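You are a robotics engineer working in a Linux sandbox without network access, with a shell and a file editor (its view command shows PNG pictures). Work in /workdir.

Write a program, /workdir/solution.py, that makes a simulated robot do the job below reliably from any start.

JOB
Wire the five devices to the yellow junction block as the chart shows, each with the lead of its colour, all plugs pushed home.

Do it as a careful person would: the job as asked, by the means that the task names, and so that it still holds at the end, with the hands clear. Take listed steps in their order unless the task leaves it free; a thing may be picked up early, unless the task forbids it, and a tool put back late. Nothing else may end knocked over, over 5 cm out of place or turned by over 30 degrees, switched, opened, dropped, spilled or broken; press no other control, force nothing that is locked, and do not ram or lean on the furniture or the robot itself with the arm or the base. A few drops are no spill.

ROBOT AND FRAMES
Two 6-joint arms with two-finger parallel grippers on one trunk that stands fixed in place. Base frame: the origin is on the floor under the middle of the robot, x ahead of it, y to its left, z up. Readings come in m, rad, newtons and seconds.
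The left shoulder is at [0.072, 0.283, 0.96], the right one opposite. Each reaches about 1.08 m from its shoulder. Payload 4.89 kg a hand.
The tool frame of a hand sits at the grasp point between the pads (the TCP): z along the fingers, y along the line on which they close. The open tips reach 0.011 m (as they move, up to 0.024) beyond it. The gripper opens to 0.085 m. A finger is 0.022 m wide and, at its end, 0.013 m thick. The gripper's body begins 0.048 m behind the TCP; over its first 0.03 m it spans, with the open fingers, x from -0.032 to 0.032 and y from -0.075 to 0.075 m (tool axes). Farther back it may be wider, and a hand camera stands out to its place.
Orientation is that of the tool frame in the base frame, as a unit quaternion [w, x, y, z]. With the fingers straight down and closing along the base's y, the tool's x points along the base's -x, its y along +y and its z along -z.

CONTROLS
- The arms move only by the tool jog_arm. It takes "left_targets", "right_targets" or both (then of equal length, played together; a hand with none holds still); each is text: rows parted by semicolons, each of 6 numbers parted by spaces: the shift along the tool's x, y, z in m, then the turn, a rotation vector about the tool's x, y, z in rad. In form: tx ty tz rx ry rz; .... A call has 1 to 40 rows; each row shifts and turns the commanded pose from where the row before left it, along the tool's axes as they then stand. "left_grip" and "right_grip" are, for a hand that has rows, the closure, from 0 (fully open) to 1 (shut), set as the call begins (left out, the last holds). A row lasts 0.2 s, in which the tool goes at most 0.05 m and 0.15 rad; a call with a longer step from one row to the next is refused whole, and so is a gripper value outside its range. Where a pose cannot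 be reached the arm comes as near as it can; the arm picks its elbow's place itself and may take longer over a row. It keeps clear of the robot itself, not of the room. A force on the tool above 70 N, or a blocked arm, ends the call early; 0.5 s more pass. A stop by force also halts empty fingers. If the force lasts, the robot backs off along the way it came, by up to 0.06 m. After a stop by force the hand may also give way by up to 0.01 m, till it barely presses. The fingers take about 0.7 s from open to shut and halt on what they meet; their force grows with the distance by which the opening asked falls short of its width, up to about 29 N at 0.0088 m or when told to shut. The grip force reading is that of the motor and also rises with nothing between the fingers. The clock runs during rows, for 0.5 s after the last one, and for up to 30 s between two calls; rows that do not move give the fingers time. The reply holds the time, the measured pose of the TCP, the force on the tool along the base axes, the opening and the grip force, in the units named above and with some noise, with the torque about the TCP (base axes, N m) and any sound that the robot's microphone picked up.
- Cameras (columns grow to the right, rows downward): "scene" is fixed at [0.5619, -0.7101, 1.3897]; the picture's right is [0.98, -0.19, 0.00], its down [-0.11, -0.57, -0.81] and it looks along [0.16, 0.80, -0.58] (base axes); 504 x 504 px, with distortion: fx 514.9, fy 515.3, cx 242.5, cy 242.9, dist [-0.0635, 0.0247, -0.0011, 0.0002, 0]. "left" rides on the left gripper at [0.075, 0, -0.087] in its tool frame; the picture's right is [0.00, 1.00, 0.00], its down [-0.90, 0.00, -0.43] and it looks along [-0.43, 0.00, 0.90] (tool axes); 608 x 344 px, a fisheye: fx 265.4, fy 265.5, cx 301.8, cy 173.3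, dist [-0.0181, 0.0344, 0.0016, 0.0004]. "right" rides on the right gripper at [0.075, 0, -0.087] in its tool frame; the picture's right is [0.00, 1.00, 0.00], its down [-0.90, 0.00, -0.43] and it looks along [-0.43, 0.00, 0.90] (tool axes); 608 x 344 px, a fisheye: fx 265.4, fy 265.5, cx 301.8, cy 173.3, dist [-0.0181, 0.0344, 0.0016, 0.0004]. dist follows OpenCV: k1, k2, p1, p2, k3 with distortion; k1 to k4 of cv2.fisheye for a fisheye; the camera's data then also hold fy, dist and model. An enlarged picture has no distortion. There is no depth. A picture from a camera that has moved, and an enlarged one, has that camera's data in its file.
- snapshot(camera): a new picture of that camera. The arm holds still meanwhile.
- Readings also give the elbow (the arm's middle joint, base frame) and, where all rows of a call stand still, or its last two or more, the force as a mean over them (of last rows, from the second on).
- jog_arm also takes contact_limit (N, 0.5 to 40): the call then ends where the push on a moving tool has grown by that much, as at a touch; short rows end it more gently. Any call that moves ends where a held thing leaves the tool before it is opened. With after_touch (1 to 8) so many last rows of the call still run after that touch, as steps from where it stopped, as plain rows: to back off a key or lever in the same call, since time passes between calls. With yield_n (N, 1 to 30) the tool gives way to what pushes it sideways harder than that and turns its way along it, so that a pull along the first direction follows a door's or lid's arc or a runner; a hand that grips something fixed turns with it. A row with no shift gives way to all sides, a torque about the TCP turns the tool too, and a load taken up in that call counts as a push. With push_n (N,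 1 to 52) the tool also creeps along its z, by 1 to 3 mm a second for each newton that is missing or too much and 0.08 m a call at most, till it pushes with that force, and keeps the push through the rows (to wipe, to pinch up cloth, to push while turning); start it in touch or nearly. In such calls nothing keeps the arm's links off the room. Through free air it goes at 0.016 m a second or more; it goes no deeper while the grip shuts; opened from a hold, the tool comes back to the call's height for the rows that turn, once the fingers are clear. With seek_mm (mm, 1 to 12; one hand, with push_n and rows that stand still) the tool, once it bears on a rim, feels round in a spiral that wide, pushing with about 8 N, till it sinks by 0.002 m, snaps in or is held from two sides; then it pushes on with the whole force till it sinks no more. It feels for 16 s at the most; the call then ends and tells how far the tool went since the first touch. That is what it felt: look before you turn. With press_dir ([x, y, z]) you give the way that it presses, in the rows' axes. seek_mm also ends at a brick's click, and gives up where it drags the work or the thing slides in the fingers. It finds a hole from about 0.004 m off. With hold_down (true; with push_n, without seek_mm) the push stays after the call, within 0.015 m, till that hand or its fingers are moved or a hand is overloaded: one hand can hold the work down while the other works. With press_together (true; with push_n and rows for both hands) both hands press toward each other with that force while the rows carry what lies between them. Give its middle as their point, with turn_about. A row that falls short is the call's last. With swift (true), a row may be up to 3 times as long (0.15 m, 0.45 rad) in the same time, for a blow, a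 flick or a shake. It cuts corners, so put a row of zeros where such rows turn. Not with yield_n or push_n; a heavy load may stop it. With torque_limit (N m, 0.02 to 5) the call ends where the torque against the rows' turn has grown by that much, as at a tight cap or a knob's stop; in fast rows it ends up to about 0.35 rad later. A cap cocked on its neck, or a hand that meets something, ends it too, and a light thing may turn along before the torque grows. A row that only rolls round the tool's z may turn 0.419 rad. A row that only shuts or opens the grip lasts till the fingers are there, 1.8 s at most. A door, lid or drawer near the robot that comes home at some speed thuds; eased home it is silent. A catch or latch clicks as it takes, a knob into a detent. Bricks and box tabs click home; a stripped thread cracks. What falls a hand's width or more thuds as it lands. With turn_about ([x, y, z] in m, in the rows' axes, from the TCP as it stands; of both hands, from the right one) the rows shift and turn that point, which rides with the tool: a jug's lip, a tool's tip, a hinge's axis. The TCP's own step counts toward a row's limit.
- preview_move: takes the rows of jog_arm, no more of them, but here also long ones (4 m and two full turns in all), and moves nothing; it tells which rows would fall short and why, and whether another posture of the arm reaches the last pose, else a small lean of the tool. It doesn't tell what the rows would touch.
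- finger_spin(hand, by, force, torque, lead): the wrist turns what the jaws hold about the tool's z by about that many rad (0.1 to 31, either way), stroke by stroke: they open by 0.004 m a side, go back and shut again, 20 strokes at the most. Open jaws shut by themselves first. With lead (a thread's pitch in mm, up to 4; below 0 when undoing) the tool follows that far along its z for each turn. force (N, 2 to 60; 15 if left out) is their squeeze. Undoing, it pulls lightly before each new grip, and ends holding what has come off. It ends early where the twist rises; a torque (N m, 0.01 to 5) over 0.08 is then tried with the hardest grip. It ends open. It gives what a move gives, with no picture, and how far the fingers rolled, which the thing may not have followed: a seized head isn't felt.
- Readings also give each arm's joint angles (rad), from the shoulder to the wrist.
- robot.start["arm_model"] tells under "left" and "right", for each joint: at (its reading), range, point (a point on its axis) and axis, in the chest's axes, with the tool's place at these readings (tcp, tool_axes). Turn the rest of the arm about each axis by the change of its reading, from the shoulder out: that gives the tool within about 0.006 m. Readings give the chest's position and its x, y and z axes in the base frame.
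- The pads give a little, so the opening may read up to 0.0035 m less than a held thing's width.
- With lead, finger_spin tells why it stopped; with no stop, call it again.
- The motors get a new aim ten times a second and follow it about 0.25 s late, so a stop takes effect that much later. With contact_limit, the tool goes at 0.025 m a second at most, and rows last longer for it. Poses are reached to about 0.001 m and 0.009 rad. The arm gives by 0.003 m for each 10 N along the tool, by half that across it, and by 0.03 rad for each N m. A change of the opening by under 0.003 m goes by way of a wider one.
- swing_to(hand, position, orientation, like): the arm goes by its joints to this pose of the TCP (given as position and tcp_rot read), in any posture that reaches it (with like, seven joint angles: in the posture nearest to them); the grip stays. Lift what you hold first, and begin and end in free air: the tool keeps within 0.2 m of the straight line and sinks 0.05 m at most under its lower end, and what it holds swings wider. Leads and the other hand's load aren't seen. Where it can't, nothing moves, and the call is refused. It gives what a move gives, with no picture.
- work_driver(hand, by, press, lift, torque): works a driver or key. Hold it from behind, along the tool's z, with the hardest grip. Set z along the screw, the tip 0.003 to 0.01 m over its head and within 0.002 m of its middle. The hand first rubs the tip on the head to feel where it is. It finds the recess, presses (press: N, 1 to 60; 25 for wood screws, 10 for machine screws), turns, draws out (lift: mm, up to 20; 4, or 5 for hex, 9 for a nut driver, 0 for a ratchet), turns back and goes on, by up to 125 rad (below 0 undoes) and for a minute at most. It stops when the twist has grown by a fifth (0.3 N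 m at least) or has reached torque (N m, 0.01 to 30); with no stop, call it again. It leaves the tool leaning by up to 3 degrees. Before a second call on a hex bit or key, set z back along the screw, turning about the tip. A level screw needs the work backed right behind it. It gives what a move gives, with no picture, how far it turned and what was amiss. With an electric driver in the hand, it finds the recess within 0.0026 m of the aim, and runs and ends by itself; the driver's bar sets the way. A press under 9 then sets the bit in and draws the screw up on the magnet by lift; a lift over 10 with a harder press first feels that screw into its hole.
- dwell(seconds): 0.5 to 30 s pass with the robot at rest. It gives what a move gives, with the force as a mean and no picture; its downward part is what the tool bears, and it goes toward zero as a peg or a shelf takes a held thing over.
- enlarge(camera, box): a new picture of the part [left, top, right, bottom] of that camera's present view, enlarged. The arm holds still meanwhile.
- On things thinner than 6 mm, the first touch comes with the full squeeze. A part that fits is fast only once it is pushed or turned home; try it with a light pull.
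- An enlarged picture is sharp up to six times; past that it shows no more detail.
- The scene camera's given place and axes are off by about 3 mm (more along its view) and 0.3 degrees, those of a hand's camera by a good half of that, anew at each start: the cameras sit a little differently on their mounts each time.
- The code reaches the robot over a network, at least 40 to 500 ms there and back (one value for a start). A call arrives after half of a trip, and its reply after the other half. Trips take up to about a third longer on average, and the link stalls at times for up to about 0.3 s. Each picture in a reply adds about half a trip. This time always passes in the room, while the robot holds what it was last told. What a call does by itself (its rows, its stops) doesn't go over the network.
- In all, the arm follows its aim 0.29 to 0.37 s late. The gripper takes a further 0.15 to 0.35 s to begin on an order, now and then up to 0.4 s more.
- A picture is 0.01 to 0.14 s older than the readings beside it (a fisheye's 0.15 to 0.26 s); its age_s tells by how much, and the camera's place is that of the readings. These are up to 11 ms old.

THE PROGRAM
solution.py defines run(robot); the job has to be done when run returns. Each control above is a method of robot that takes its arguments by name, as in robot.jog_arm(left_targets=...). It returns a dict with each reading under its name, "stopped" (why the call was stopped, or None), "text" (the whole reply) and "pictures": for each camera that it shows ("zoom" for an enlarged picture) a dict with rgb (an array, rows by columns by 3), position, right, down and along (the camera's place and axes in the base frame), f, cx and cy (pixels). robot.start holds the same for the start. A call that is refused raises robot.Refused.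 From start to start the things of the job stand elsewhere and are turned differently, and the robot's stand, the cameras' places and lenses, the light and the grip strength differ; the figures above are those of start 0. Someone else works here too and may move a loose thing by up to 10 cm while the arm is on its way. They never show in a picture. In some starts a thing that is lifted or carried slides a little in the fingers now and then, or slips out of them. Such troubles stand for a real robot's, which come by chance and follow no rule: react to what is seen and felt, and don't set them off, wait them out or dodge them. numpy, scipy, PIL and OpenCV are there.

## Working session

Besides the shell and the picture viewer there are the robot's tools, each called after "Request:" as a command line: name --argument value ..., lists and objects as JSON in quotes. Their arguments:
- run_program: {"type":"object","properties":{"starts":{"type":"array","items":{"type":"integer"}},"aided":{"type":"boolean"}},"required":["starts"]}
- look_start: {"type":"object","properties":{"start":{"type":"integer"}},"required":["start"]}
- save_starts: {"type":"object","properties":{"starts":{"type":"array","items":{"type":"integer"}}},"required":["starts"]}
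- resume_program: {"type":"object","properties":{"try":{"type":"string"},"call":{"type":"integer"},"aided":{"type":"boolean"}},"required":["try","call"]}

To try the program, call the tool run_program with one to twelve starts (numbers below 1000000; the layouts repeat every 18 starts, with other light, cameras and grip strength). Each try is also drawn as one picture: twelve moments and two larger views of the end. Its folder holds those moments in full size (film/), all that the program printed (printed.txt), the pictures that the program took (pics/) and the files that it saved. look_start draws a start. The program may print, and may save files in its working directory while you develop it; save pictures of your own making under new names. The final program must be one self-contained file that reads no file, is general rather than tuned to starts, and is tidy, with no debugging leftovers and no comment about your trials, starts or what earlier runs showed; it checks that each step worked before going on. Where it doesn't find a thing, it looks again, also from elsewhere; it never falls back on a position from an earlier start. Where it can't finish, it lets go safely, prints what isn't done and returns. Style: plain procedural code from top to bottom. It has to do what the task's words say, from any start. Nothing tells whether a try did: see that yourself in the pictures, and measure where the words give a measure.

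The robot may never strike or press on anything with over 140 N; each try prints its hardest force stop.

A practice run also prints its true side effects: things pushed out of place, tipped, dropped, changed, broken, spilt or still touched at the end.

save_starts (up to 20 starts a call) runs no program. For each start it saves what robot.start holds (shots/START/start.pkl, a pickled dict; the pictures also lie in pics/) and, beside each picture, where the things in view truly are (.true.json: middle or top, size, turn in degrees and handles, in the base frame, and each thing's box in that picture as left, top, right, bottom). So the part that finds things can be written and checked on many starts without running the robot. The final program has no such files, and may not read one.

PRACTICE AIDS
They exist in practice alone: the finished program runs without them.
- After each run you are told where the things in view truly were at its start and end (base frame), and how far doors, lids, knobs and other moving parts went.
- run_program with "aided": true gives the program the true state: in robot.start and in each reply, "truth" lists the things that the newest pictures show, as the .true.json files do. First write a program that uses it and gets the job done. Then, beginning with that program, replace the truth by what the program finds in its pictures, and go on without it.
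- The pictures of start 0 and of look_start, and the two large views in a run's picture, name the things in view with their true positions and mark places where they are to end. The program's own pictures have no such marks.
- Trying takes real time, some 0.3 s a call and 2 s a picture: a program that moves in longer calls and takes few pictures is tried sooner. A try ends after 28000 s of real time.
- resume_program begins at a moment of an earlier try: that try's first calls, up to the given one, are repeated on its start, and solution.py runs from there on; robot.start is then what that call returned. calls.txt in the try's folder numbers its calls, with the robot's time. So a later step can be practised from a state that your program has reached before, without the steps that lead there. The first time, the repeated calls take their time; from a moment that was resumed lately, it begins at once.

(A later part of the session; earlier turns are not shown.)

View /tmp/a.png

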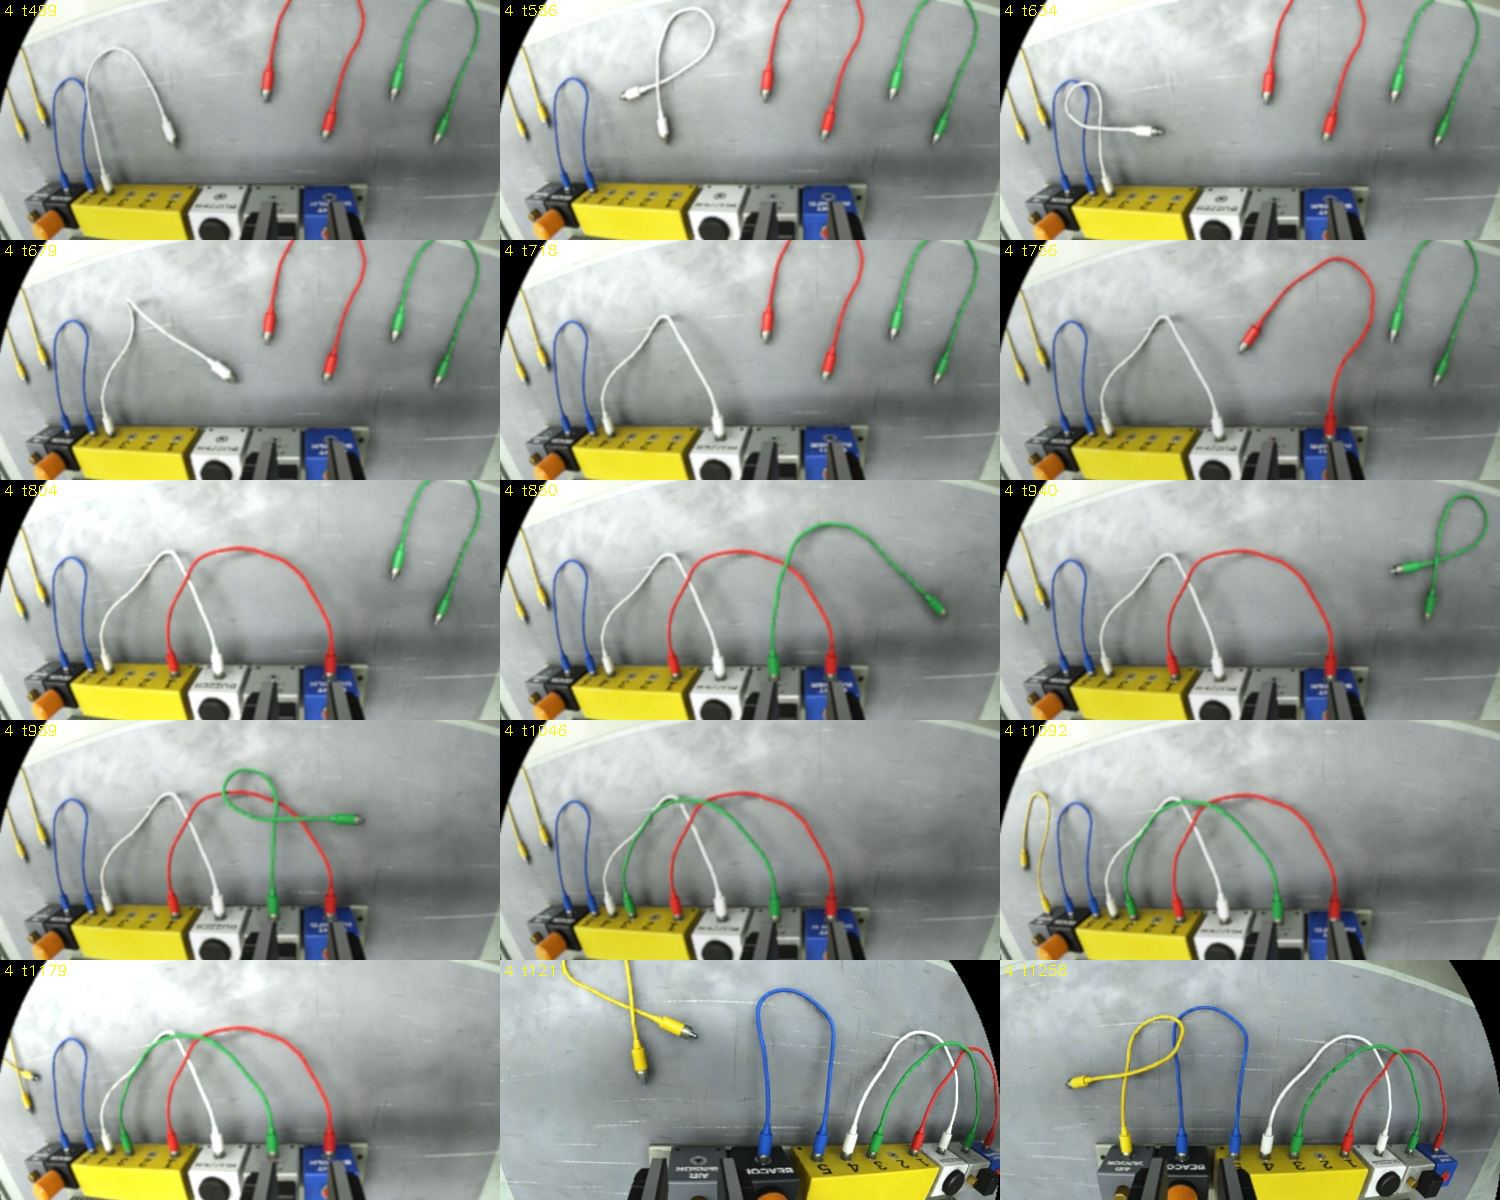

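```bash
cd /workdir && ls && wc -l src/* && cat build.sh && cat src/10_head* src/20_geom*
```

```text
__pycache__
build.sh
dev
pics
runs
shots
solution.py
src
src_v1
src_v2
start0
   48 src/10_head.py
   89 src/20_geom.py
   83 src/30_sockets.py
  127 src/40_leads.py
   62 src/50_outline.py
  112 src/60_motion.py
  367 src/70_steps.py
  163 src/80_run.py
   45 src/dev_spy.py
 1096 total
#!/bin/bash
# ./build.sh dev|final [out]
cd /workdir; out=${2:-solution.py}
if [ "$1" = dev ]; then cat src/[1-9]*.py src/dev_spy.py > $out; else cat src/[1-9]*.py | grep -v '# DEV$' > $out; fi
python3 -m py_compile $out && wc -l $out
"""Wire the five devices to the yellow junction block, each with the lead of its colour.

The hand cameras find the row of sockets and the leads on the mat. The leads are first laid apart, so that no plug
ends up under a lead that is already connected, and are then plugged in from the inside outward. At the end each plug
is pressed home once more.
"""
from types import SimpleNamespace

import cv2
import numpy as np
from scipy import ndimage
from scipy.spatial.transform import Rotation

# The wiring chart: each lead joins one port of the block and one device.
CHART = {'red': ('port 1', 'light barrier'), 'yellow': ('port 2', 'air sensor'), 'green': ('port 3', 'stop valve'),
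         'white': ('port 4', 'buzzer'), 'blue': ('port 5', 'beacon')}
HUES = {'red': (0, 24), 'yellow': (55, 22), 'green': (132, 38), 'blue': (218, 28)}  # degrees: middle, half width

# The parts, in m. A plug's lengths count from its middle.
PORT_PITCH = 0.04
SOCKET_HEIGHT = 0.045
PLUG_RADIUS = 0.0068
COLLAR_END = 0.016
PIN_END = 0.0255
BODY_MIDDLE = -0.005
LEAD_REACH = 0.23  # how far apart a lead's plugs may lie without pulling at each other
HANGING_LENGTH = 0.385  # of a lead that is held by one plug
U_WIDTH = 0.07  # how far apart its plugs are laid

# The edges of a plug in mm: arcs (place, radius, from and to which angle, points) and flanks (place and radius twice, points).
PLUG_ARCS = ((-14.75, 6.9, 75, 145, 8), (-14.75, 6.9, 215, 285, 8), (-14.55, 6.75, -65, 65, 12),
             (6.85, 6.8, -60, 60, 18), (10.2, 6.65, -55, 55, 8), (16.3, 6.65, -60, 60, 12))
PLUG_FLANKS = ((-25.5, 3.0, -17, 4.15, 6), (-31, 2.05, -28.5, 2.05, 2))

# The robot.
SIDE = {'left': 1, 'right': -1}
ARM_ROOT = np.array([0.06, 0.42, 0.96])  # where the left arm turns
ARM_REACH = 0.92  # from there to the wrist
WRIST_LENGTH = 0.2
TIP_DEPTH = 0.0263  # the lowest corner of the leaning fingers lies so far under the TCP
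PAD_DEPTH = 0.0205  # a plug is held so far beyond the TCP
LEAN = 0.25  # the fingers lean forward, which keeps the gripper's body away from the devices
GRIP_PLUG, GRIP_CABLE, GRIP_SHUT = 0.71, 0.84, 1.0
GENTLE = 5.0  # N; a seated plug takes about twice as much to pull out

UP = np.array([0.0, 0.0, 1.0])


# ---------------------------------------------------------------- geometry

def heading(yaw):
    return np.array([np.cos(yaw), np.sin(yaw), 0.0])


def leftward(yaw):
    return np.array([-np.sin(yaw), np.cos(yaw), 0.0])


def unit(vector):
    return vector / np.linalg.norm(vector)


def wrap(angle):
    return (angle + np.pi) % (2 * np.pi) - np.pi


def grid(*axes):
    return np.stack(np.meshgrid(*axes, indexing='ij'), -1).reshape(-1, len(axes))


def turned(vector):
    return Rotation.from_rotvec(vector).as_matrix()


def tool_axes(yaw, lean):
    """The fingers point down and lean toward the given heading; the camera is behind them."""
    return turned(yaw * UP) @ turned([0, -lean, 0]) @ np.diag([-1.0, 1.0, -1.0])


def tool_pose(reply, hand):
    w, x, y, z = reply[hand + '_tcp_rot']
    return np.array(reply[hand + '_position']), Rotation.from_quat([x, y, z, w]).as_matrix()


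def reach_left(hand, pose):
    """How much farther the arm could stretch at this pose."""
    position, axes = pose
    return ARM_REACH - np.linalg.norm(position - WRIST_LENGTH * axes[:, 2] - ARM_ROOT * [1, SIDE[hand], 1])


def within_reach(hand, pose):
    """The pose, moved toward the arm's own side as far as it takes to reach it."""
    position, axes = pose
    for _ in range(40):
        if reach_left(hand, (position, axes)) > 0:
            break
        position = position + [-0.002, 0.01 * SIDE[hand], 0]
    return position, axes


def camera_axes(pic):
    return np.array([pic['right'], pic['down'], pic['along']], float)


def project(pic, points):
    """Pixels of points in a hand camera's picture, fisheye or enlarged."""
    x, y, z = np.moveaxis((np.asarray(points, float) - pic['position']) @ camera_axes(pic).T, -1, 0)
    if pic.get('model') == 'fisheye':
        radius = np.hypot(x, y) + 1e-12
        angle = np.arctan2(radius, z)
        scale = angle * np.polyval([*pic['dist'][::-1], 1], angle ** 2) / radius
    else:
        scale = 1 / np.maximum(z, 1e-6)
    return np.stack([pic['cx'] + pic['f'] * x * scale, pic['cy'] + pic.get('fy', pic['f']) * y * scale], -1)


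def sight_line(pic, pixel):
    lens = np.array([[pic['f'], 0, pic['cx']], [0, pic['fy'], pic['cy']], [0, 0, 1.0]])
    x, y = cv2.fisheye.undistortPoints(np.array([[pixel]], float), lens, np.asarray(pic['dist'], float)).ravel()
    return np.asarray(pic['position']), unit(np.array([x, y, 1.0]) @ camera_axes(pic))


def crossing(lines):
    """The point nearest to some lines (start, direction), and how far the worst of them misses it."""
    across = [np.eye(3) - np.outer(way, way) for _, way in lines]
    point = np.linalg.lstsq(sum(across), sum(m @ start for m, (start, _) in zip(across, lines)), rcond=None)[0]
    return point, max(np.linalg.norm(m @ (point - start)) for m, (start, _) in zip(across, lines))


def plane_view(pic, centre, right, down, size, res):
    """What the picture shows of a flat patch round centre, seen square on at res m a pixel."""
    columns, rows = int(size[0] / res), int(size[1] / res)
    j, i = np.meshgrid(np.arange(columns) - (columns - 1) / 2, np.arange(rows) - (rows - 1) / 2)
    pixels = project(pic, centre + res * (j[..., None] * right + i[..., None] * down)).astype(np.float32)
    return cv2.remap(pic['rgb'], pixels, None, cv2.INTER_CUBIC)
```

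```bash
cd /workdir && cat src/70_steps* src/80_run*
```

```text
# ---------------------------------------------------------------- getting to know the place

def locate_block(job):
    """Where the yellow block is, roughly, from both hands' cameras."""
    for x, y, z, lean in ((0.62, 0.0, 1.02, 0.6), (0.55, 0.0, 1.08, 0.6), (0.6, 0.12, 1.05, 0.45), (0.6, -0.12, 1.05, 0.45)):
        move(job, {hand: [(np.array([x, y + 0.2 * SIDE[hand], z]), tool_axes(0, lean))] for hand in SIDE}, rest=2)
        lines = [block_line(snapshot(job, hand)) for hand in SIDE]
        if None not in lines:
            block, miss = crossing(lines)
            if miss < 0.02 and 0.6 < block[0] < 1.1:
                return block
    return None


def survey_sockets(job, block):
    """Let each hand measure the sockets with its own camera, so that the camera's errors cancel out later."""
    yaws = []
    for hand in SIDE:
        for shift in ([-0.16, 0.03, 0.12], [-0.19, 0.05, 0.14], [-0.17, -0.02, 0.15], [-0.22, 0.08, 0.13]):
            bring(job, hand, (block + shift, tool_axes(0, 0.5)))
            found = find_sockets(snapshot(job, hand), block)
            if found and all(np.linalg.norm(found[0][name] - known[name]) < 0.015 for known in job.sockets.values() for name in known):
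                job.sockets[hand] = found[0]
                yaws.append(found[1])
                break
    if not yaws:
        return False
    for hand in SIDE:
        job.sockets.setdefault(hand, next(iter(job.sockets.values())))
    job.middle, job.yaw = np.mean([known['port 3'] for known in job.sockets.values()], axis=0), np.mean(yaws)
    job.table = job.middle[2] - SOCKET_HEIGHT
    return True


def feel_table(job, views):
    """Touch a bare spot of the mat to learn its true height."""
    spot = bare_spot(job, views, 0.4)
    axes = tool_axes(job.yaw, LEAN)
    bring(job, 'left', (spot + 0.12 * UP, axes), left_grip=GRIP_SHUT)
    ease(job, 'left', (spot + (TIP_DEPTH + 0.008) * UP, axes))
    if not move(job, {'left': [(spot + (TIP_DEPTH - 0.008) * UP, axes)]}, step=0.0012, contact_limit=3):
        felt = job.reply['left_position'][2] - TIP_DEPTH
        LOG('table', round(job.table, 4), round(felt, 4), job.reply['left_force'], job.reply['stopped'])  # DEV
        if abs(felt - job.table) < 0.006:
            job.table = felt
    move(job, {'left': [(spot + 0.12 * UP, axes)]}, left_grip=GRIP_PLUG)


def look_over_mat(job, attempt):
    """Top views of the mat from both hands, from another place at each attempt."""
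    aside, back, height = ((0, 0.095, 0.245), (-0.09, 0.07, 0.2), (0.09, 0.11, 0.2), (0, 0.15, 0.28), (-0.15, 0.05, 0.24))[attempt % 5]
    places = {'left': 0.25 + aside, 'right': -0.13 + aside}
    move(job, {hand: [within_reach(hand, (mat_point(job, s, back, height), tool_axes(job.yaw, 0)))] for hand, s in places.items()},
         rest=2, left_grip=GRIP_PLUG, right_grip=GRIP_PLUG)
    return [top_view(snapshot(job, hand), mat_point(job, s, 0.135, PLUG_RADIUS), (0.29, 0.64), 0.001) for hand, s in places.items()]


def open_sockets(job, colour):
    return [name for name in CHART[colour] if name not in job.seated]


def times_among(plug, plugs):
    return sum(other.colour == plug.colour and np.linalg.norm(other.centre - plug.centre) < 0.015 for other in plugs)


def doubt(job, plug):
    """Grows with a poor fit, a slanting view and each close look that has found no plug there."""
    return 0.4 * abs(plug.centre[1] - plug.view.eye[1]) + 0.3 * times_among(plug, job.not_there) - plug.score


def on_mat(job, plug):
    """False for a plug that is seen behind the sockets' face or in line with a seated one."""
    sight = unit(plug.centre - plug.view.eye)
    seated = [job.seated[name].centre for name in CHART[plug.colour] if name in job.seated]
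    return before_face(job, plug.centre) > 0.01 and all(np.linalg.norm(np.cross(centre - plug.view.eye, sight)) > 0.014 for centre in seated)


def loose_plugs(job, views, least):
    """For each colour, the plugs that lie on the mat: no more than it has open sockets."""
    loose = {}
    for colour in CHART:
        found = [plug for view in views for plug in find_plugs(view, colour, least) if on_mat(job, plug)]
        loose[colour] = []
        for plug in sorted(found, key=lambda plug: doubt(job, plug)):
            if all(np.linalg.norm(plug.centre - other.centre) > 0.02 for other in loose[colour]):
                loose[colour].append(plug)
        del loose[colour][len(open_sockets(job, colour)):]
    return loose


def bare_spot(job, views, wanted, tether=None):
    """A spot near s = wanted where a plug can lie and be taken up again, within a lead's reach of the tether."""
    s, back = grid(np.clip(wanted + np.arange(-20, 21) * 0.01, -0.45, 0.52), np.arange(0.06, 0.17, 0.02)).T
    spots = np.array([mat_point(job, *place) for place in zip(s, back)])
    poses = np.c_[spots[:, :2], np.full(len(spots), job.yaw)]
    room = grid(np.arange(-0.03, 0.031, 0.002), np.arange(-0.034, 0.035, 0.002))
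    taken = np.array([1 - sample(view, view.seen * (1 - np.max(list(view.layers.values()), axis=0)), poses, room).mean(1) for view in views])
    nearest = np.argmin([np.abs(spots[:, 1] - view.eye[1]) for view in views], axis=0)
    cost = np.abs(s - wanted) + 0.3 * np.abs(back - 0.08)
    cost += 0.3 * np.minimum(taken[nearest, np.arange(len(spots))] / 0.03, 1)
    if tether is not None:
        cost += 10 * np.maximum(np.linalg.norm(spots - tether, axis=1) - LEAD_REACH, 0)
    return spots[np.argmin(cost)]


# ---------------------------------------------------------------- handling a plug

def grasp_pose(centre, yaw):
    """The tool's pose that holds a plug with this centre and heading."""
    axes = tool_axes(yaw, LEAN)
    return centre + BODY_MIDDLE * heading(yaw) - PAD_DEPTH * axes[:, 2], axes


def facing(job, yaw):
    """The tool's heading for a part that lies along yaw: the camera stays on the robot's side."""
    return wrap(yaw) if abs(wrap(yaw - job.yaw)) < 1.7 else wrap(yaw + np.pi)


def choose_hand(job, plug, goal):
    start, end = grasp_pose(plug.centre, facing(job, plug.yaw)), grasp_pose(goal, job.yaw)
    return max(SIDE, key=lambda hand: (reach_left(hand, start) > 0.005, min(reach_left(hand, start), reach_left(hand, end))))


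def site_trouble(job, plug, pose, thickness, opening):
    """How badly placed a grasp is: leads under the fingers, the devices too near, or a miss there before."""
    trouble = crowding(plug.view, plug.colour, pose, thickness, opening)
    turn = facing(job, pose[2]) - job.yaw
    room = 0.055 * abs(np.sin(turn)) + 0.02 - before_face(job, np.array([*pose[:2], job.table]))
    return trouble + 5000 * max(room, 0) + 60 * sum(np.linalg.norm(pose[:2] - miss[:2]) < 0.02 for miss in job.misses)


def plug_trouble(job, plug):
    return site_trouble(job, plug, np.array([*(plug.centre + BODY_MIDDLE * heading(plug.yaw))[:2], plug.yaw]), 0.014, 0.025)


def choose_site(job, plug):
    """Where to take hold: the plug itself if the fingers have room there, or else a free piece of its cable."""
    sites = [(plug_trouble(job, plug) - 15, 0.0, plug.centre, plug.yaw)]
    if sites[0][0] > 0:
        sites += [(site_trouble(job, plug, pose, 0.005, 0.014) + 200 * behind, behind, np.array([*pose[:2], plug.centre[2]]), pose[2])
                  for behind, pose in follow_cable(plug)]
    LOG('sites', [(int(s[0]), round(s[1], 3)) for s in sites])  # DEV
    return min(sites, key=lambda site: site[0])[1:]


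def look_again(job, hand, plug, points, size, res):
    """The same plug in a close view from where the hand is now, or None if it isn't there any more."""
    view = top_view(close_view(job, hand, points), plug.centre, (size, size), res)
    near = [other for other in find_plugs(view, plug.colour, 0.45) if np.linalg.norm(other.centre - plug.centre) < 0.03]
    return max(near, key=lambda other: other.score - 10 * np.linalg.norm(other.centre - plug.centre), default=None)


def ring_round(point, radius):
    return [point + radius * heading(angle) for angle in np.arange(8) * np.pi / 4]


def holds(job, hold):
    width = job.reply[hold.hand + '_width']
    return 0.0008 < width < 0.006 if hold.behind else 0.011 < width < 0.0148


def pick_up(job, hand, plug):
    """Take a plug, or its cable, off the mat. Gives what the hand then holds, or None."""
    bring(job, hand, over(job, plug.centre + 0.03 * (job.misses_in_row % 3) * SIDE[hand] * leftward(job.yaw), 0.17))
    seen = look_again(job, hand, plug, ring_round(plug.centre - 0.04 * heading(plug.yaw), 0.095), 0.27, 0.0005)
    LOG('look', plug.colour, seen and CHECK(job, seen))  # DEV
    if seen is None:
        job.not_there.append(plug)
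        return None
    behind, centre, yaw = choose_site(job, seen)
    position, axes = grasp_pose(centre, facing(job, yaw))
    opening = GRIP_CABLE if behind else GRIP_PLUG
    if not move(job, {hand: [(position + 0.08 * UP, axes)]}, rest=2, **{hand + '_grip': opening}):
        job.misses.append(centre)
        return None

    # A last look from just above: is it still there, and does it lie on the mat?
    if not behind:
        last = look_again(job, hand, seen, ring_round(seen.centre, 0.045), 0.11, 0.0005)
        LOG('last', last and CHECK(job, last))  # DEV
        if last is None:
            job.misses.append(centre)
            return None
        meeting, miss = crossing([(one.view.eye, unit(one.centre - one.view.eye)) for one in (seen, last)])
        height = meeting[2] - centre[2]
        LOG('height %.1f miss %.1f' % (height * 1000, miss * 1000))  # DEV
        if miss > 0.003 or not -0.015 < height < 0.06 or abs(wrap(last.yaw - yaw)) > 0.25:
            job.misses.append(centre)
            return None
        centre = meeting - 0.01 * UP if height > 0.02 else centre + (last.centre - centre) @ leftward(yaw) * leftward(yaw)
        position, axes = grasp_pose(centre, facing(job, yaw))
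    else:
        position[2] = job.table + TIP_DEPTH

    ease(job, hand, (position, axes))
    hold = SimpleNamespace(hand=hand, colour=plug.colour, behind=behind, opening=opening, plug=seen)
    if job.reply[hand + '_position'][2] < position[2] + 0.005:
        set_grip(job, hand, GRIP_SHUT)
    if holds(job, hold):
        position, axes = tool_pose(job.reply, hand)
        hold.centre = (centre - position) @ axes * [1, 0, 1]
        hold.axis = heading(yaw) @ axes * [1, 0, 1]
        hold.grasp = position, axes
        hold.backward = facing(job, yaw) != wrap(yaw)
        if ease(job, hand, shifted(job, hand, 0.06 * UP)) and holds(job, hold):
            return hold
        if holds(job, hold):
            job.misses.append(centre)
            ease(job, hand, hold.grasp)
    else:
        job.misses.append(centre)
    let_go(job, hand, opening)
    return None


def carry(job, hold, pose):
    """Carry what the hand holds to a pose, in an arc over any connected leads."""
    start = job.aim[hold.hand]
    far = np.linalg.norm(pose[0][:2] - start[0][:2]) > 0.04
    level = job.table + TIP_DEPTH + (0.085 if job.seated else 0.06)
    arc = [(np.array([*position[:2], max(level, position[2])]), axes) for position, axes in (start, pose)] if far else []
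    return ease(job, hold.hand, *arc, pose) and holds(job, hold)


def lay_down(job, hold, spot):
    """Lay the lead's end down so that its plug lies at spot and points toward the devices."""
    hand = hold.hand
    if job.reply[hand + '_width'] > 0.0008:
        along = wrap(np.arctan2(*(hold.grasp[1] @ hold.axis)[1::-1]) - job.yaw)
        turn = np.clip(facing(job, job.yaw + along) - job.yaw - along, -1.4, 1.4)
        position, axes = within_reach(hand, grasp_pose(spot - hold.behind * heading(job.yaw), job.yaw + turn))
        position[2] = job.table + TIP_DEPTH + 0.002
        if not carry(job, hold, (position, axes)) and job.aim[hand][0][2] > position[2] + 0.005 and job.reply[hand + '_width'] > 0.0008:
            ease(job, hand, shifted(job, hand, (position[2] - job.aim[hand][0][2]) * UP))
    let_go(job, hand, hold.opening)


def lay_out(job, hold, s, side):
    """Lift the lead until it hangs free of all others, and lay it down in a U from s outward."""
    def pose(farther, back, height, lean):
        point = mat_point(job, s + side * farther, back, TIP_DEPTH + height - hold.behind)
        return within_reach(hold.hand, (point, tool_axes(job.yaw, lean)))

    rise = [pose(0.08, 0.11, 0.22, LEAN), pose(0, 0.055, HANGING_LENGTH + 0.03, 0.8)]
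    back = 0.125 + hold.behind
    descent = [pose(0, back, HANGING_LENGTH - 0.17, LEAN), pose(0.05, back, HANGING_LENGTH - 0.245, LEAN)]
    if not hold.backward and ease(job, hold.hand, *rise) and holds(job, hold):
        ease(job, hold.hand, *descent)
    lay_down(job, hold, mat_point(job, s + side * U_WIDTH, 0.08, PLUG_RADIUS))


def entry_axes(job, hold, socket):
    """The tool's axes that put the held plug in line with a socket, rolled about it if the arm is short otherwise."""
    way = heading(job.yaw)
    axes = tool_axes(job.yaw, LEAN)
    axes = turned(np.cross(axes @ unit(hold.axis), way)) @ axes
    for roll in (0.0, 0.15, 0.3, 0.45):
        rolled = turned(-SIDE[hold.hand] * roll * way) @ axes
        if reach_left(hold.hand, (socket - COLLAR_END * way - rolled @ hold.centre, rolled)) > 0.015:
            return rolled
    return None


def look_at_hold(job, hold):
    """Measure how the plug sits in the fingers. Gives the picture, or None if it can't be plugged in like that."""
    position, axes = tool_pose(job.reply, hold.hand)
    centre, axis = position + axes @ hold.centre, axes @ unit(hold.axis)
    pic = close_view(job, hold.hand, [centre - 0.036 * axis, centre + 0.064 * axis])
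    centre, axis, score = fit_outline(pic, centre, axis, axes[:, 1])
    LOG('held', CHECK_HELD(job, hold, centre, axis), 'score %.2f' % score)  # DEV
    if score < 0.33:
        return None
    hold.centre, hold.axis = (centre - position) @ axes, axis @ axes
    usual_position, usual_axes = grasp_pose(np.zeros(3), 0.0)
    ahead, _, higher = usual_position + usual_axes @ hold.centre
    return pic if -0.007 < ahead < 0.009 and higher > -0.006 and -0.42 < (usual_axes @ hold.axis)[2] < 0.22 else None


def find_hole(job, pic, socket):
    """The socket's hole as it shows between the fingers, or else where it was surveyed."""
    marks = socket_marks(pic, socket, job.yaw, (0.03, 0.03), 0.0003, hidden=4)
    LOG('marks', [(np.round((m - socket) * 1000, 1)[1:].tolist(), round(float(s), 2)) for m, s in marks[:2]])  # DEV
    return next((mark for mark, score in marks if score > 0.3 and np.linalg.norm(mark - socket) < 0.007), socket)


def push_home(job, hand, tip, search, force):
    """Push along the socket's axis, feeling round for the hole. True if the plug is heard to snap in."""
    way = heading(job.yaw) @ job.aim[hand][1]
    jog(job, {hand: [np.zeros(6)] * 3}, push_n=force, seek_mm=search, press_dir=way.tolist(), turn_about=tip.tolist())
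    job.aim[hand] = tool_pose(job.reply, hand)
    return 'snap' in heard(job)


def plug_in(job, hold, name):
    """Push the held plug home in the named socket. If that fails, the hand is back from the face."""
    hand, way = hold.hand, heading(job.yaw)
    socket = job.sockets[hand][name]
    for search in (4, 6, 8):
        axes = entry_axes(job, hold, socket)
        if axes is None or not carry(job, hold, (socket - 0.043 * way - axes @ hold.centre, axes)):
            return False
        pic = look_at_hold(job, hold)
        axes = entry_axes(job, hold, socket)
        if pic is None or axes is None:
            return False
        hole = find_hole(job, pic, socket)
        tip = hold.centre + PIN_END * unit(hold.axis)
        if not carry(job, hold, (hole - 0.007 * way - axes @ tip, axes)):
            continue
        if push_home(job, hand, tip, search, 15) and holds(job, hold):
            job.seated[name] = SimpleNamespace(hold=hold, pose=job.aim[hand], tip=tip, centre=hole - COLLAR_END * way)
            let_go(job, hand)
            return True
        move(job, {hand: [shifted(job, hand, -0.02 * way)]}, step=0.005)
        if not holds(job, hold):
            return False
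    return False


def take_again(job, seat, deeper=0.0):
    """Shut the fingers round a seated plug as they held it before. False if something is in their way."""
    hand, (position, axes) = seat.hold.hand, seat.pose
    bring(job, hand, (position - 0.075 * axes[:, 2], axes), left_grip=GRIP_PLUG, right_grip=GRIP_PLUG)
    arrived = ease(job, hand, seat.pose, (position - deeper * UP, axes))
    if arrived:
        set_grip(job, hand, GRIP_SHUT)
    return arrived


def unplug(job, name):
    """Pull a plug out of its socket, even if it sags there. True if the hand then holds it."""
    SAY('  unplug', name)  # DEV
    hold = job.seated[name].hold
    if not take_again(job, job.seated[name], deeper=0.008):
        return False
    del job.seated[name]
    earlier_pop = job.pop_heard
    move(job, {hold.hand: [shifted(job, hold.hand, -0.03 * heading(job.yaw))]}, step=0.005, contact_limit=20)
    job.pop_heard = earlier_pop
    return ease(job, hold.hand, shifted(job, hold.hand, 0.05 * UP)) and holds(job, hold)


def press_all_home(job):
    """Push each seated plug in once more. One that is no longer where it was put is taken out, to be plugged in anew."""
    job.pop_heard = False
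    for name, seat in sorted(job.seated.items(), key=lambda item: (item[1].hold.hand, item[1].centre[1])):
        SAY('  press', name)  # DEV
        hand = seat.hold.hand
        arrived = take_again(job, seat)
        if arrived and holds(job, seat.hold):
            push_home(job, hand, seat.tip, 1, 20)
        elif arrived:
            let_go(job, hand)
            if unplug(job, name):
                lay_down(job, seat.hold, mat_point(job, to_left(job, seat.centre), 0.08, PLUG_RADIUS))
        let_go(job, hand)


def start_over(job, name, s, side):
    """Unplug a lead whose other plug can't be got at, and lay it out afresh."""
    SAY('start over', name, '%.2f' % s)  # DEV
    hold = job.seated[name].hold
    if unplug(job, name):
        lay_out(job, hold, s, side)
    else:
        let_go(job, hold.hand)

# ---------------------------------------------------------------- the plan

def socket_place(job, name):
    return job.sockets['left'][name]


def span(job, colour):
    return sorted(to_left(job, socket_place(job, name)) for name in CHART[colour])


def order_of_work(job, loose):
    """(colour, side): the lead with the shortest span, then those on its left and those on its right, from the inside outward."""
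    lying = sorted(CHART, key=lambda colour: np.mean([to_left(job, plug.centre) for plug in loose[colour]] or span(job, colour)))
    first = lying.index(min(CHART, key=lambda colour: np.ptp(span(job, colour))))
    return [(lying[first], 0)] + [(colour, 1) for colour in lying[first + 1:]] + [(colour, -1) for colour in lying[:first][::-1]]


def outward(job, plug, side):
    return side * to_left(job, plug.centre)


def free_from(job, order, colour, side):
    """How far out the lead has to lie, so that those connected before it will not cover it."""
    colours = [colour for colour, _ in order]
    earlier = [side * s for other in colours[:colours.index(colour)] for s in span(job, other)]
    return max(earlier) + 0.04 if earlier else min(side * s for s in span(job, colour)) - 0.03


def awkward(job, plugs):
    """True unless both of a lead's plugs are in sight with room for the fingers."""
    return len(plugs) < 2 or max(plug_trouble(job, plug) for plug in plugs) > 50


def lead_in_the_way(job, order, loose, current):
    """The lead to lay out next, so that all lie side by side in their order: (colour, where to, side) or None."""
    stray = None
    for side in (1, -1):
        found, edge = None, -np.inf
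        for colour, own_side in order:
            if own_side == -side or not loose[colour]:
                continue
            places = sorted(outward(job, plug, side) for plug in loose[colour])
            limit = max(edge + 0.04, free_from(job, order, colour, side))
            movable = len(open_sockets(job, colour)) == 2 and job.moves[colour] < 4
            edge = places[-1]
            if movable and colour != current and places[0] < limit < 0.46:
                found, edge = (colour, side * (limit + 0.03), side), limit + 0.05 + U_WIDTH
            elif movable and own_side == 0 and places[-1] > limit + 0.03 + U_WIDTH + 0.1:
                stray, edge = (colour, side * (limit + 0.03 + U_WIDTH), -side), limit + 0.05 + U_WIDTH
            elif movable and colour == current and stray is None and awkward(job, loose[colour]):
                stray = colour, side * (limit + 0.03), side
        if found:
            return found
    return stray


def hindrance(job, plug):
    """Grows with leads round a plug, with failed tries to take it, and with doubt that it is a plug."""
    return min(plug_trouble(job, plug), 100) / 400 + 0.1 * times_among(plug, job.not_taken) + 2 * max(0.75 - plug.score, 0)


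def next_connection(job, colour, plugs):
    """The plug and socket to join next: a short way that neither drags nor covers the lead's other plug."""
    def cost(choice):
        plug, name = choice
        start, end = to_left(job, plug.centre), to_left(job, socket_place(job, name))
        total = abs(end - start) + hindrance(job, plug)
        for other in plugs:
            if other is not plug:
                toward = np.sign(to_left(job, other.centre) - start)
                total += 3 * max(np.linalg.norm(other.centre - mat_point(job, end, COLLAR_END)) - LEAD_REACH, 0)
                total += 0.5 * (toward * (to_left(job, other.centre) - end) < 0.04)
                total += 0.15 * (toward * (np.mean(span(job, colour)) - end) < 0)
        return total
    return min(((plug, name) for plug in plugs for name in open_sockets(job, colour)), key=cost)


def seated_end(job, colour):
    """The socket that already holds one of the lead's plugs, or None."""
    return next((name for name in CHART[colour] if name in job.seated), None)


def make_room(job, plugs, s, side):
    """Lay a lead out from s outward, taking it by its outer plug if that can be had. True if the hand got hold of it."""
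    plug = min(plugs, key=lambda plug: hindrance(job, plug) - 2.5 * outward(job, plug, side))
    SAY('park', plug.colour, '%.2f>%.2f' % (to_left(job, plug.centre), s))  # DEV
    job.moves[plug.colour] += 1
    hold = pick_up(job, choose_hand(job, plug, mat_point(job, s, 0.05, 0.25)), plug)
    if hold:
        lay_out(job, hold, s, side)
    else:
        job.not_taken.append(plug)
    return hold is not None


def connect(job, views, plug, name):
    """Put a plug in its socket, or else lay it where it is easier to take. True if the hand got hold of it."""
    SAY('join', plug.colour, '%.2f' % to_left(job, plug.centre), name)  # DEV
    hold = pick_up(job, choose_hand(job, plug, socket_place(job, name)), plug)
    if hold is None:
        job.not_taken.append(plug)
    elif hold.behind or hold.backward or not plug_in(job, hold, name):
        SAY('  relay', hold.behind, hold.backward, holds(job, hold))  # DEV
        other = seated_end(job, plug.colour)
        lay_down(job, hold, bare_spot(job, views, to_left(job, job.aim[hold.hand][0]), other and job.seated[other].centre))
    return hold is not None


def lead_in_turn(job, order):
    return next(((colour, side or 1) for colour, side in order if open_sockets(job, colour) and job.tries[colour] < 24), None)


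def wire_up(job):
    views = look_over_mat(job, 0)
    order = order_of_work(job, loose_plugs(job, views, 0.55))
    LOG('order', order)  # DEV
    feel_table(job, views)
    setbacks = 0
    while turn := lead_in_turn(job, order):
        colour, side = turn
        views = look_over_mat(job, job.misses_in_row)
        patient = job.misses_in_row < 2
        loose = loose_plugs(job, views, 0.55 if patient else 0.42)
        LOG('\nt=%.0f' % job.reply['time'], colour, {c[0]: [CHECK(job, p, True) for p in v] for c, v in loose.items()})  # DEV
        if setbacks >= 5 and seated_end(job, colour):
            start_over(job, seated_end(job, colour), side * (free_from(job, order, colour, side) + 0.03), side)
            setbacks, got_hold = 0, True
        elif in_the_way := lead_in_the_way(job, order, loose, colour):
            got_hold = make_room(job, loose[in_the_way[0]], *in_the_way[1:])
        else:
            missing = len(open_sockets(job, colour))
            job.tries[colour] += 1
            got_hold = len(loose[colour]) >= (missing if patient else 1)
            SAY('  not seen', colour) if not got_hold else None  # DEV
            got_hold = got_hold and connect(job, views, *next_connection(job, colour, loose[colour]))
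            setbacks = setbacks + 1 if len(open_sockets(job, colour)) == missing else 0
        SAY('  no hold') if not got_hold else None  # DEV
        job.misses_in_row = 0 if got_hold else job.misses_in_row + 1
        if not lead_in_turn(job, order):
            press_all_home(job)
        if job.pop_heard:
            press_all_home(job)


def run(robot):
    robot = SPY(robot)  # DEV
    job = SimpleNamespace(robot=robot, reply=robot.start, aim={hand: tool_pose(robot.start, hand) for hand in SIDE}, last_picture={},
                          sockets={}, seated={}, pop_heard=False, not_there=[], not_taken=[], misses=[], misses_in_row=0,
                          moves=dict.fromkeys(CHART, 0), tries=dict.fromkeys(CHART, 0))
    try:
        block = locate_block(job)
        if block is not None and survey_sockets(job, block):
            wire_up(job)
        else:
            print('The block and its sockets were not found.')
    except robot.Refused as refusal:
        print('The robot refused a call:', refusal)
        for hand in SIDE:
            set_grip(job, hand, GRIP_PLUG)
            ease(job, hand, shifted(job, hand, 0.1 * UP))
    move(job, {hand: [rest_pose(hand)] for hand in SIDE})
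    undone = ['%s lead to %s' % (colour, name) for colour, names in CHART.items() for name in names if name not in job.seated]
    print('Not done: ' + ', '.join(undone) + '.' if undone else 'All five devices are wired.')
```

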